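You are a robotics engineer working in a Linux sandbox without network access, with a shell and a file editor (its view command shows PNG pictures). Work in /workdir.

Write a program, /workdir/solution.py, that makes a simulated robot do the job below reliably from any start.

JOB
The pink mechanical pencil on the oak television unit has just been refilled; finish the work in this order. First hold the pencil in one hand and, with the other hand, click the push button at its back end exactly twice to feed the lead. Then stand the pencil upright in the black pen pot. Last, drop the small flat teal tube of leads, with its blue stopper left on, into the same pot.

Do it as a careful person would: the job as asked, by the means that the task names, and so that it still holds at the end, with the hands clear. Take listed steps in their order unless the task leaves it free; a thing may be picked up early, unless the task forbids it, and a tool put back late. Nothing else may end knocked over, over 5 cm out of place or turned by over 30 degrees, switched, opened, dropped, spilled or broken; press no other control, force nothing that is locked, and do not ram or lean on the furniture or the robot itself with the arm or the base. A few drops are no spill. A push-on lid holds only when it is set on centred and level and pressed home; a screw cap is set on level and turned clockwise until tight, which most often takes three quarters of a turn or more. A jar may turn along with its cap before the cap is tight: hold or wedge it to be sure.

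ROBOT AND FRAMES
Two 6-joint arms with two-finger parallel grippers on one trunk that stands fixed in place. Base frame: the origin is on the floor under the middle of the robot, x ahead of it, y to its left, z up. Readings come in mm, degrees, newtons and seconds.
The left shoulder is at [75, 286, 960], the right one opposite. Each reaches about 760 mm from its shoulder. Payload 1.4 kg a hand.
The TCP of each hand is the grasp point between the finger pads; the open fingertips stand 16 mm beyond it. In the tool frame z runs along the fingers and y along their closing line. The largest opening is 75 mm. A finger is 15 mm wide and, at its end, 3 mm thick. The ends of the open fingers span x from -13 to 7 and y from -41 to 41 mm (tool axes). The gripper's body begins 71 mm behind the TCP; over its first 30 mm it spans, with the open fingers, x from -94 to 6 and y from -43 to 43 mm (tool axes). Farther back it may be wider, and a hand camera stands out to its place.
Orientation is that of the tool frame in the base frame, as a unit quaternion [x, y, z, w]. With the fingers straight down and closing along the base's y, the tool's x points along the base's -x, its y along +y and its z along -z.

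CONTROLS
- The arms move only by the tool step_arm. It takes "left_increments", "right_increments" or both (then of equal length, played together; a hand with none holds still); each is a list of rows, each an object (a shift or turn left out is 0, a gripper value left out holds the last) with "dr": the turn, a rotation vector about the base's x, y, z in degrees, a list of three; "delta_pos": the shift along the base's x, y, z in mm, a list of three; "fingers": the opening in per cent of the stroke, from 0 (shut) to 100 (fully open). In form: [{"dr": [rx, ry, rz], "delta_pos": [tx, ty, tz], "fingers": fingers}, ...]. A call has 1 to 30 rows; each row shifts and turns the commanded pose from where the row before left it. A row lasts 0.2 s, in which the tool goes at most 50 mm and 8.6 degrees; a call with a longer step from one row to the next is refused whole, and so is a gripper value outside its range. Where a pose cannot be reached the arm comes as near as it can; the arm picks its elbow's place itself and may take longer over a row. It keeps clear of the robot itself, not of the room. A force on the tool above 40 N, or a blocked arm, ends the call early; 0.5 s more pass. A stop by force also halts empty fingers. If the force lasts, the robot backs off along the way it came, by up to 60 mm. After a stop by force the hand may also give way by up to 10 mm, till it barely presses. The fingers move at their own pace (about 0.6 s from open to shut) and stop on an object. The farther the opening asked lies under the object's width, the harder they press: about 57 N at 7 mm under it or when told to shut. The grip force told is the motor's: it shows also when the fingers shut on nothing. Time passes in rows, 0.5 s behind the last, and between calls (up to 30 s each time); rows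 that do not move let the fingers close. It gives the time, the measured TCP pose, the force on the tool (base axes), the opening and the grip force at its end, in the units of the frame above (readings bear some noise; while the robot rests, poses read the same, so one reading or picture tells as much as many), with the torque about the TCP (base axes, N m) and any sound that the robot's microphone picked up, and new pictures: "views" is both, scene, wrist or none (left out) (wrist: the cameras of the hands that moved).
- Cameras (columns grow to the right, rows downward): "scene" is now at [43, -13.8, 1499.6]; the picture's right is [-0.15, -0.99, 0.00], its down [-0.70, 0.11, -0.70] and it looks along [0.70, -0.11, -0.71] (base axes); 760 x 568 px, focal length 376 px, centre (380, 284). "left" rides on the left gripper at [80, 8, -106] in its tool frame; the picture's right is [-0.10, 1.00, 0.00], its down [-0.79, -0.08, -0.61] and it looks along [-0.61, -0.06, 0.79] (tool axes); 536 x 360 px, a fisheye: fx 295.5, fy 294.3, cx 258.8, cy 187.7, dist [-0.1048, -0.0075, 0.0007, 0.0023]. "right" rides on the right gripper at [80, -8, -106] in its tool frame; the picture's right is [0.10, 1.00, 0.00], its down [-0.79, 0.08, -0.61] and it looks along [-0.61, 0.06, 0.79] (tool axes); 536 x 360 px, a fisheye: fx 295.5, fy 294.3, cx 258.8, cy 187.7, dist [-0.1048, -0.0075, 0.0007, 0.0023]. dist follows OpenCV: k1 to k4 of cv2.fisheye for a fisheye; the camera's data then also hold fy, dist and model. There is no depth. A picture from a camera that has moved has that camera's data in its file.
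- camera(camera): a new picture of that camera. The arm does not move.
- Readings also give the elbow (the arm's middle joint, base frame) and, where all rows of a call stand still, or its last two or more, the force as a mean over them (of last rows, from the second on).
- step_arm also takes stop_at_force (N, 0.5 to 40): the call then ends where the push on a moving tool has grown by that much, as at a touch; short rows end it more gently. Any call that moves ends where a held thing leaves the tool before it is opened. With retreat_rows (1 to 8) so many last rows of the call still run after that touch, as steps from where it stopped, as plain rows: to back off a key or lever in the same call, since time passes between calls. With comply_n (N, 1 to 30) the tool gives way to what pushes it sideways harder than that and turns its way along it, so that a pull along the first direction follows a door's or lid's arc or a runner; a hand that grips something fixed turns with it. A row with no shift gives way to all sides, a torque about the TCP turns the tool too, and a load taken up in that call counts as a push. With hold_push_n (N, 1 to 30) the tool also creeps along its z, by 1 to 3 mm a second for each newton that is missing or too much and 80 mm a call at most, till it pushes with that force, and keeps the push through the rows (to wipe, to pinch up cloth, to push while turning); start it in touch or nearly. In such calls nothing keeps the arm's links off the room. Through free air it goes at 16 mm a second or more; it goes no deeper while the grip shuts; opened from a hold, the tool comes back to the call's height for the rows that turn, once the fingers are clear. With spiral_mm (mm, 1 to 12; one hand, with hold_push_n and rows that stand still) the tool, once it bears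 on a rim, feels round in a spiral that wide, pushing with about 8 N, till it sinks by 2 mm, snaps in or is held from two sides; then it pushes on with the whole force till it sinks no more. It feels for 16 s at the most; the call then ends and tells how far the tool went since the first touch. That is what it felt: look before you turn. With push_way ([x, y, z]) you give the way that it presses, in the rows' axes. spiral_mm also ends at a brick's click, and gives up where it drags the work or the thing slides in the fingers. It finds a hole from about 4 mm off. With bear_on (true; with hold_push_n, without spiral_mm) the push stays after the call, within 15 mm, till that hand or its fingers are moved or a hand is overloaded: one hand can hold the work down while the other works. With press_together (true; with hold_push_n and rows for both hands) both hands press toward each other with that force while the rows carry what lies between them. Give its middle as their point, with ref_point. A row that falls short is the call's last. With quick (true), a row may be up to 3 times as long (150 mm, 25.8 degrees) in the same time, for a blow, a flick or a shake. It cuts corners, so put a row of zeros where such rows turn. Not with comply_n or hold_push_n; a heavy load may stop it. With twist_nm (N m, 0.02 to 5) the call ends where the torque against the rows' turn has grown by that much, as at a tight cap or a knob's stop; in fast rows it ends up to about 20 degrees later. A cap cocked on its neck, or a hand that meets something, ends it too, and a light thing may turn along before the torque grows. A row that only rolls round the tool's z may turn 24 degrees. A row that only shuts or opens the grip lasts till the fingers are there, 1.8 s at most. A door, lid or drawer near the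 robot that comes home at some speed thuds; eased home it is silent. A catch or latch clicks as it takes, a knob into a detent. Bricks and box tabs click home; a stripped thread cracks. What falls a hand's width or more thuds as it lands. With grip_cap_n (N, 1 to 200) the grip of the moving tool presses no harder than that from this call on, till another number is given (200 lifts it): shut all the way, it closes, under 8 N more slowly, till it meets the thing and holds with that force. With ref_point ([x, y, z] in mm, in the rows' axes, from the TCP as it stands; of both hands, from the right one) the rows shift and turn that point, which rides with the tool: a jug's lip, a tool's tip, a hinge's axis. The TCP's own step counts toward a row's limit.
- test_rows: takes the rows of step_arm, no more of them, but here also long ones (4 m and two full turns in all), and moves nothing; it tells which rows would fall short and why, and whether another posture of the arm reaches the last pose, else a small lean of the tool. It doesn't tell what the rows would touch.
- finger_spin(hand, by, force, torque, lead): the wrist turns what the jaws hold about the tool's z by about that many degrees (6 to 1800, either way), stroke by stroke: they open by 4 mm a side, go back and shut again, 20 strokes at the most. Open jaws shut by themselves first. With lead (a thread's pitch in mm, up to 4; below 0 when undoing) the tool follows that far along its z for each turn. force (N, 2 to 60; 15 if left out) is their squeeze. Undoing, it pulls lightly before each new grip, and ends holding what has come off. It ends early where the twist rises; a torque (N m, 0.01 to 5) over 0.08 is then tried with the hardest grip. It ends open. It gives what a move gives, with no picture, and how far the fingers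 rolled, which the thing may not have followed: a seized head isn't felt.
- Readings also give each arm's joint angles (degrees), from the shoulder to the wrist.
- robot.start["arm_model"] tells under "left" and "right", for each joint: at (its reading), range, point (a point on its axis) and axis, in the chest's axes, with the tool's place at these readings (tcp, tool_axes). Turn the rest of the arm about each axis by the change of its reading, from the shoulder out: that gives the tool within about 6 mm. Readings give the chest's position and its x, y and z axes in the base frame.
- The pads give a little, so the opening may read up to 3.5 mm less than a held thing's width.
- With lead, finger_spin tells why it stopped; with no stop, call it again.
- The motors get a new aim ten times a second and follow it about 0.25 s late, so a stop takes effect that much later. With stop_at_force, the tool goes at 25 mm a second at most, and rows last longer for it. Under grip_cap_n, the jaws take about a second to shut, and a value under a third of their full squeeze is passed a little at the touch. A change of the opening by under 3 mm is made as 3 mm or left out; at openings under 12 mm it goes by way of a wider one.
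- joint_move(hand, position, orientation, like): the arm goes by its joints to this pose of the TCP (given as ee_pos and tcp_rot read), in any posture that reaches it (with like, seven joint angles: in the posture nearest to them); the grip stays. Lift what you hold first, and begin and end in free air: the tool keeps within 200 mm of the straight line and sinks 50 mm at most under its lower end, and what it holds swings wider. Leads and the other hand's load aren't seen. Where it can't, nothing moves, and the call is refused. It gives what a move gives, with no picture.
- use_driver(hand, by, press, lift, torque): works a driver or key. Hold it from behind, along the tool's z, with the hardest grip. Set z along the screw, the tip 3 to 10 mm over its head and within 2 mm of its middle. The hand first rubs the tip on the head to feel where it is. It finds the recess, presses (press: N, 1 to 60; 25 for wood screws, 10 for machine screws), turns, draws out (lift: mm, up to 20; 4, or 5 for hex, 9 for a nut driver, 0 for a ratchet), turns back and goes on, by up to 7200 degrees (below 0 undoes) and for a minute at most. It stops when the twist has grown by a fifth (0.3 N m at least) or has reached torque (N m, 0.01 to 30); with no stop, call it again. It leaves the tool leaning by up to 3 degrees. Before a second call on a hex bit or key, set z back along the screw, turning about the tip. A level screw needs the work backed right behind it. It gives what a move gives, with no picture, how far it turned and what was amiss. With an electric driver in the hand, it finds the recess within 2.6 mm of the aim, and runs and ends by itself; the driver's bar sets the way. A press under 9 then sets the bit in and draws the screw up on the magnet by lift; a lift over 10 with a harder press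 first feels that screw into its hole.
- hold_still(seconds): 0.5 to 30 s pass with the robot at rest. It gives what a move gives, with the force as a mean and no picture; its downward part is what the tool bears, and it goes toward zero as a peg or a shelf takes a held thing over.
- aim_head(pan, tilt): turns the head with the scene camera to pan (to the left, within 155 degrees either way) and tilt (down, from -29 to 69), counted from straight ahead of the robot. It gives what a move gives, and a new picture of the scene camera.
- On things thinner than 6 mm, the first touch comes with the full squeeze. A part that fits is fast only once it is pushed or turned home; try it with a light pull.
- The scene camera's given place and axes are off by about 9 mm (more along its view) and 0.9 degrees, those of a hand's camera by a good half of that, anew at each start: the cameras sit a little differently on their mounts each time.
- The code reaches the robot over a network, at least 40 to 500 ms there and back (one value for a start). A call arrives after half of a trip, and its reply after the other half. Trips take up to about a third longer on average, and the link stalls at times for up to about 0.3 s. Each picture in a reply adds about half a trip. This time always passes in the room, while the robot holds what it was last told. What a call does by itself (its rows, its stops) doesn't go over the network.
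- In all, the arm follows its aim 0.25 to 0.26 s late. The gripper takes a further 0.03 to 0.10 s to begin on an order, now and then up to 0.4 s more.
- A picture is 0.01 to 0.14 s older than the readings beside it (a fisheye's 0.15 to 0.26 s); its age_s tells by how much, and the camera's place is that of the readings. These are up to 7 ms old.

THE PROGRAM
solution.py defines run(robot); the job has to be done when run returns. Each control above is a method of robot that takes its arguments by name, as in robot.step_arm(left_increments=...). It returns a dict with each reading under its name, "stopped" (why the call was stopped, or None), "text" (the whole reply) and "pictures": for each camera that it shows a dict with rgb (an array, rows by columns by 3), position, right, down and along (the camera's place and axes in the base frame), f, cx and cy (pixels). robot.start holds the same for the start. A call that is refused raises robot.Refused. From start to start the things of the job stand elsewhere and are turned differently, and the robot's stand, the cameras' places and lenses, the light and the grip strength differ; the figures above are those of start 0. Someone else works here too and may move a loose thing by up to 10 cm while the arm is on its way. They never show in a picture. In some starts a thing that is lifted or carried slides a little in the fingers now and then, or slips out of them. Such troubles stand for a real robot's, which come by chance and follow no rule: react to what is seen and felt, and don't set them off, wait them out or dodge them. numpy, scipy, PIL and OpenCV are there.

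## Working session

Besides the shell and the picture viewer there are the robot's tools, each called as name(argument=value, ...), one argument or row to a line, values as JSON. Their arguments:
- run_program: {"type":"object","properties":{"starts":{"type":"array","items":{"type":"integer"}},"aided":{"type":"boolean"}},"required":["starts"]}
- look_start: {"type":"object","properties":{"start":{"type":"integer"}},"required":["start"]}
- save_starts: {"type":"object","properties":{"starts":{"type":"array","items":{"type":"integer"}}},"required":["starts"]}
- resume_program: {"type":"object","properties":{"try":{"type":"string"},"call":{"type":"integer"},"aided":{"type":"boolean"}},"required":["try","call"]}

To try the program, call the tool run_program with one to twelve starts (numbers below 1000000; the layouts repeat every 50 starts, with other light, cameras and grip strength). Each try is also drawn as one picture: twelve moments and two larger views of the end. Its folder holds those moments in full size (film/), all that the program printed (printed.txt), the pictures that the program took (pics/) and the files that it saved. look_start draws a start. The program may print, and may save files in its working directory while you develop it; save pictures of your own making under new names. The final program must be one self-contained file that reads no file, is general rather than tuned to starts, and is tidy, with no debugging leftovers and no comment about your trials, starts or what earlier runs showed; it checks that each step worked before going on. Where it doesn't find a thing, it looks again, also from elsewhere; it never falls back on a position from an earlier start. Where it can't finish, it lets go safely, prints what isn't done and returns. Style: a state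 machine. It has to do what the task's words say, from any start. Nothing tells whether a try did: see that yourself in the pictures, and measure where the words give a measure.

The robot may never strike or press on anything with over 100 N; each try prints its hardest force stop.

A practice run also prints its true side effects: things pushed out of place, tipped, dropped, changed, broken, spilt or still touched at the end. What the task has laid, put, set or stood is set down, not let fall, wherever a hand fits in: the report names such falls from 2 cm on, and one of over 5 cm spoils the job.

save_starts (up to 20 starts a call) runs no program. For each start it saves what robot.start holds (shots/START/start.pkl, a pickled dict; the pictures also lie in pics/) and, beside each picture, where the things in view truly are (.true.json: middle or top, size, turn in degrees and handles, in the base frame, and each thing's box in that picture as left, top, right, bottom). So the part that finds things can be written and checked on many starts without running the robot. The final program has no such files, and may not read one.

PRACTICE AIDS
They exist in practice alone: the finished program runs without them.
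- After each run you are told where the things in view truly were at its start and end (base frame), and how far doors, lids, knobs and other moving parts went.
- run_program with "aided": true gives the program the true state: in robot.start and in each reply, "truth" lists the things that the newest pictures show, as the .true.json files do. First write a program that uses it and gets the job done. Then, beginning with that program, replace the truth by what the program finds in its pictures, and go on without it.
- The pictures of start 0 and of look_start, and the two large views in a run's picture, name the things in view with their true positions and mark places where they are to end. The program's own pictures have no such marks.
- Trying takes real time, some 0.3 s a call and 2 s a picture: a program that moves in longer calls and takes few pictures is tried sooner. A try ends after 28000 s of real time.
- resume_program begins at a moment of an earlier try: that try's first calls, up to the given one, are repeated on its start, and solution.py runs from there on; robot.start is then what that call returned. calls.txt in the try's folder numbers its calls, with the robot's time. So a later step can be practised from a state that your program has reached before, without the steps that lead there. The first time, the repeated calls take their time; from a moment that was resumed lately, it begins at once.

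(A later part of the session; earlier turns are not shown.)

run_program(
  starts=[768048,769049],
)

```text
start 768048: the program ran to its end; ended at 281 s after 130 calls; force stops 0; side effects: none; picture: runs/062_start768048/film.png
truly, at the start (base frame, mm): mechanical pencil middle [500.0, -111.0, 716.0], turned 0.0 degrees; pen pot middle [647.0, 171.0, 759.0], turned 23.0 degrees; lead tube middle [500.0, 64.0, 713.0], turned 0.0 degrees
truly, at the end (base frame, mm): mechanical pencil middle [657.0, 196.0, 773.0], turned -176.0 degrees; pink pencil button middle [662.0, 209.0, 840.0], slid to -0.0 (shut 0.0, open 3.0); pen pot middle [651.0, 173.0, 759.0], turned 21.0 degrees; lead tube middle [652.0, 171.0, 733.0], turned -114.0 degrees; pen middle [400.0, 800.0, 715.0], turned -90.0 degrees; pen middle [500.0, 800.0, 715.0], turned -90.0 degrees; top grey drawer middle [471.0, 690.0, 549.0], slid to 0.0 (shut 0.0, open 400.0); lead tube cap middle [623.0, 183.0, 719.0], turned -114.0 degrees
truly, parts that move: top grey drawer slides from 0 (shut) to 400 (open) mm: 0 at the start, 0 to 0 on the way, 0 at the end; pink pencil button slides from 0 (shut) to 3 (open) mm: -0 at the start, -0 to 3 on the way, -0 at the end; wood door turns from 0 (shut) to 100 (open) degrees: 0 at the start, 0 to 0 on the way, 0 at the end
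The job is done.

start 769049: the program ran to its end; ended at 298 s after 135 calls; force stops 0; side effects: none; picture: runs/062_start769049/film.png
truly, at the start (base frame, mm): mechanical pencil middle [500.0, -111.0, 716.0], turned 0.0 degrees; pen pot middle [518.0, 244.0, 759.0], turned 153.0 degrees; lead tube middle [500.0, 64.0, 713.0], turned 0.0 degrees
truly, at the end (base frame, mm): mechanical pencil middle [523.0, 273.0, 773.0], turned -177.0 degrees; pink pencil button middle [523.0, 287.0, 840.0], slid to -0.0 (shut 0.0, open 3.0); pen pot middle [524.0, 249.0, 759.0], turned 151.0 degrees; lead tube middle [525.0, 247.0, 733.0], turned -100.0 degrees; lead tube cap middle [494.0, 252.0, 719.0], turned -100.0 degrees; pen middle [400.0, 800.0, 715.0], turned -90.0 degrees; pen middle [500.0, 800.0, 715.0], turned -90.0 degrees; top grey drawer middle [471.0, 690.0, 549.0], slid to 0.0 (shut 0.0, open 400.0)
truly, parts that move: top grey drawer slides from 0 (shut) to 400 (open) mm: 0 at the start, 0 to 0 on the way, 0 at the end; pink pencil button slides from 0 (shut) to 3 (open) mm: -0 at the start, -0 to 3 on the way, -0 at the end; wood door turns from 0 (shut) to 100 (open) degrees: 0 at the start, 0 to 0 on the way, 0 at the end
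The job is done.
```

```bash
cd /workdir && cmp solution.py final_v4.py && echo same; cat runs/0{58,59,60,61,62}_*/printed.txt | sort | uniq -c; ls runs/062_start769049; grep -i -c -E "click" runs/062_start769049/calls.txt; head -c 900 runs/062_start769049/calls.txt; echo; for w in click thud pop "left the tool" slip; do echo "$w: $(grep -l -i "$w" runs/0{58,59,60,61,62}_*/calls.txt 2>/dev/null | wc -l)"; done
```

```text
same
     50 The job is done.
calls.txt
film
film.png
pics
printed.txt
solution.py
0
1 1.5 s step_arm
2 1.8 s camera
3 3.8 s step_arm
4 4.1 s camera
5 10.0 s step_arm
6 12.8 s step_arm
7 14.4 s aim_head
8 14.8 s camera
9 23.7 s step_arm
10 24.0 s camera
11 25.1 s camera
12 29.5 s step_arm
13 29.9 s camera
14 33.1 s step_arm
15 34.5 s step_arm
16 36.0 s step_arm
17 37.4 s step_arm
18 38.8 s step_arm
19 39.1 s camera
20 41.3 s step_arm
21 44.0 s step_arm
22 45.5 s step_arm
23 46.9 s step_arm
24 48.3 s step_arm
25 50.7 s step_arm
26 52.4 s step_arm
27 54.9 s step_arm
28 57.1 s step_arm
29 57.5 s camera
30 59.0 s camera
31 66.0 s step_arm
32 66.3 s camera
33 73.6 s step_arm
34 75.4 s step_arm
35 75.8 s camera
36 80.5 s step_arm
37 82.3 s step_arm
38 82.7 s camera
39 85.7 s step_arm
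40 86.0 s camera
41 90.0 s step_arm
42 91.9 s step_arm
43 93.7 s step_arm
44 95.5 s step_arm
45 99.1 s step_arm
46 99.5 s camera
47 102.8 s step_arm
48 104.6 s step_arm
49 104.9 s camera
50 109.0 
click: 0
thud: 0
pop: 0
left the tool: 0
slip: 0
```

View /workdir/runs/061_start766046/film.png

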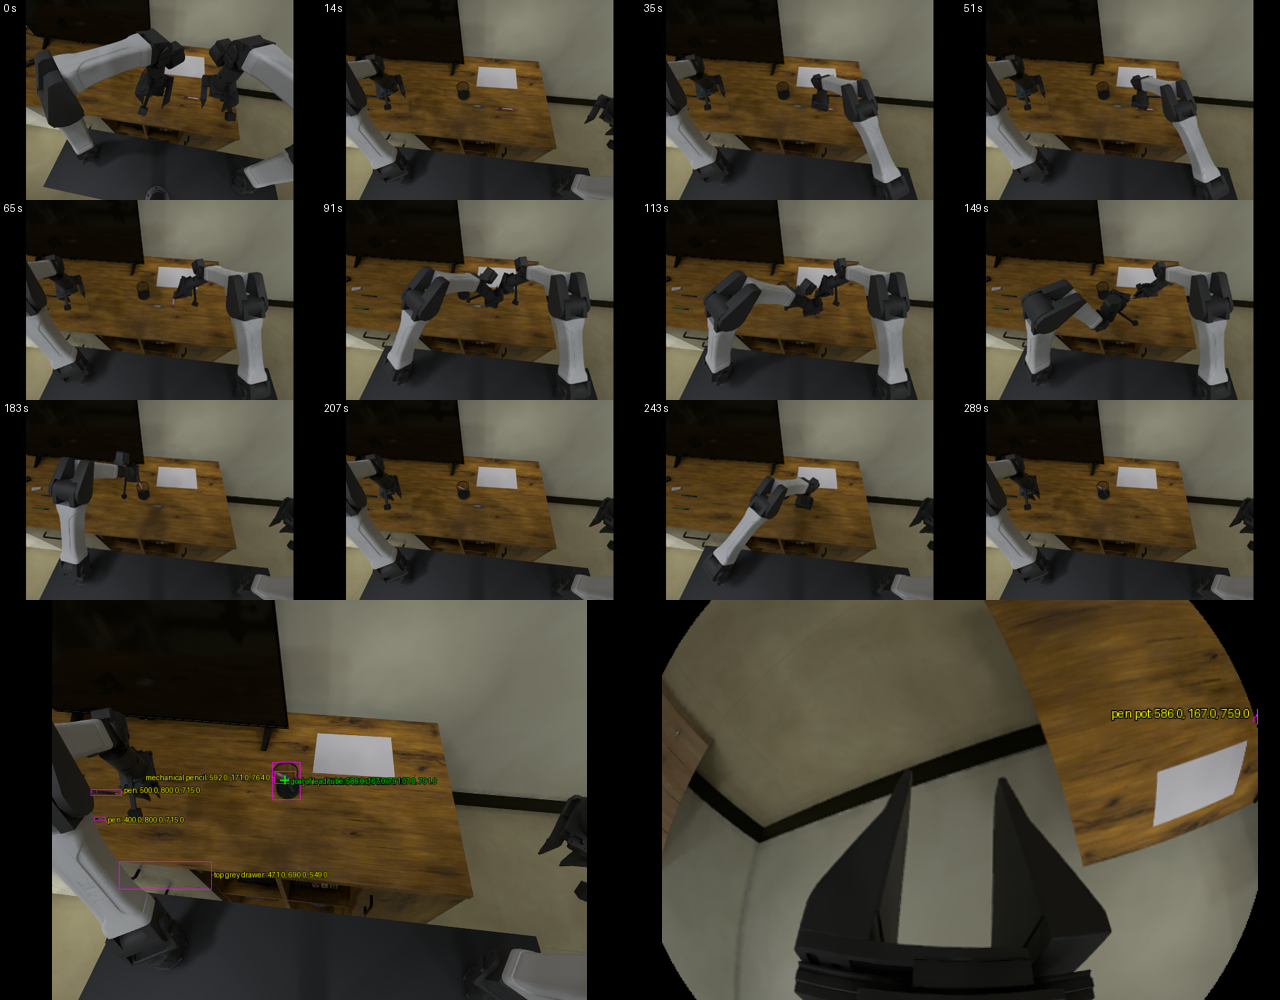

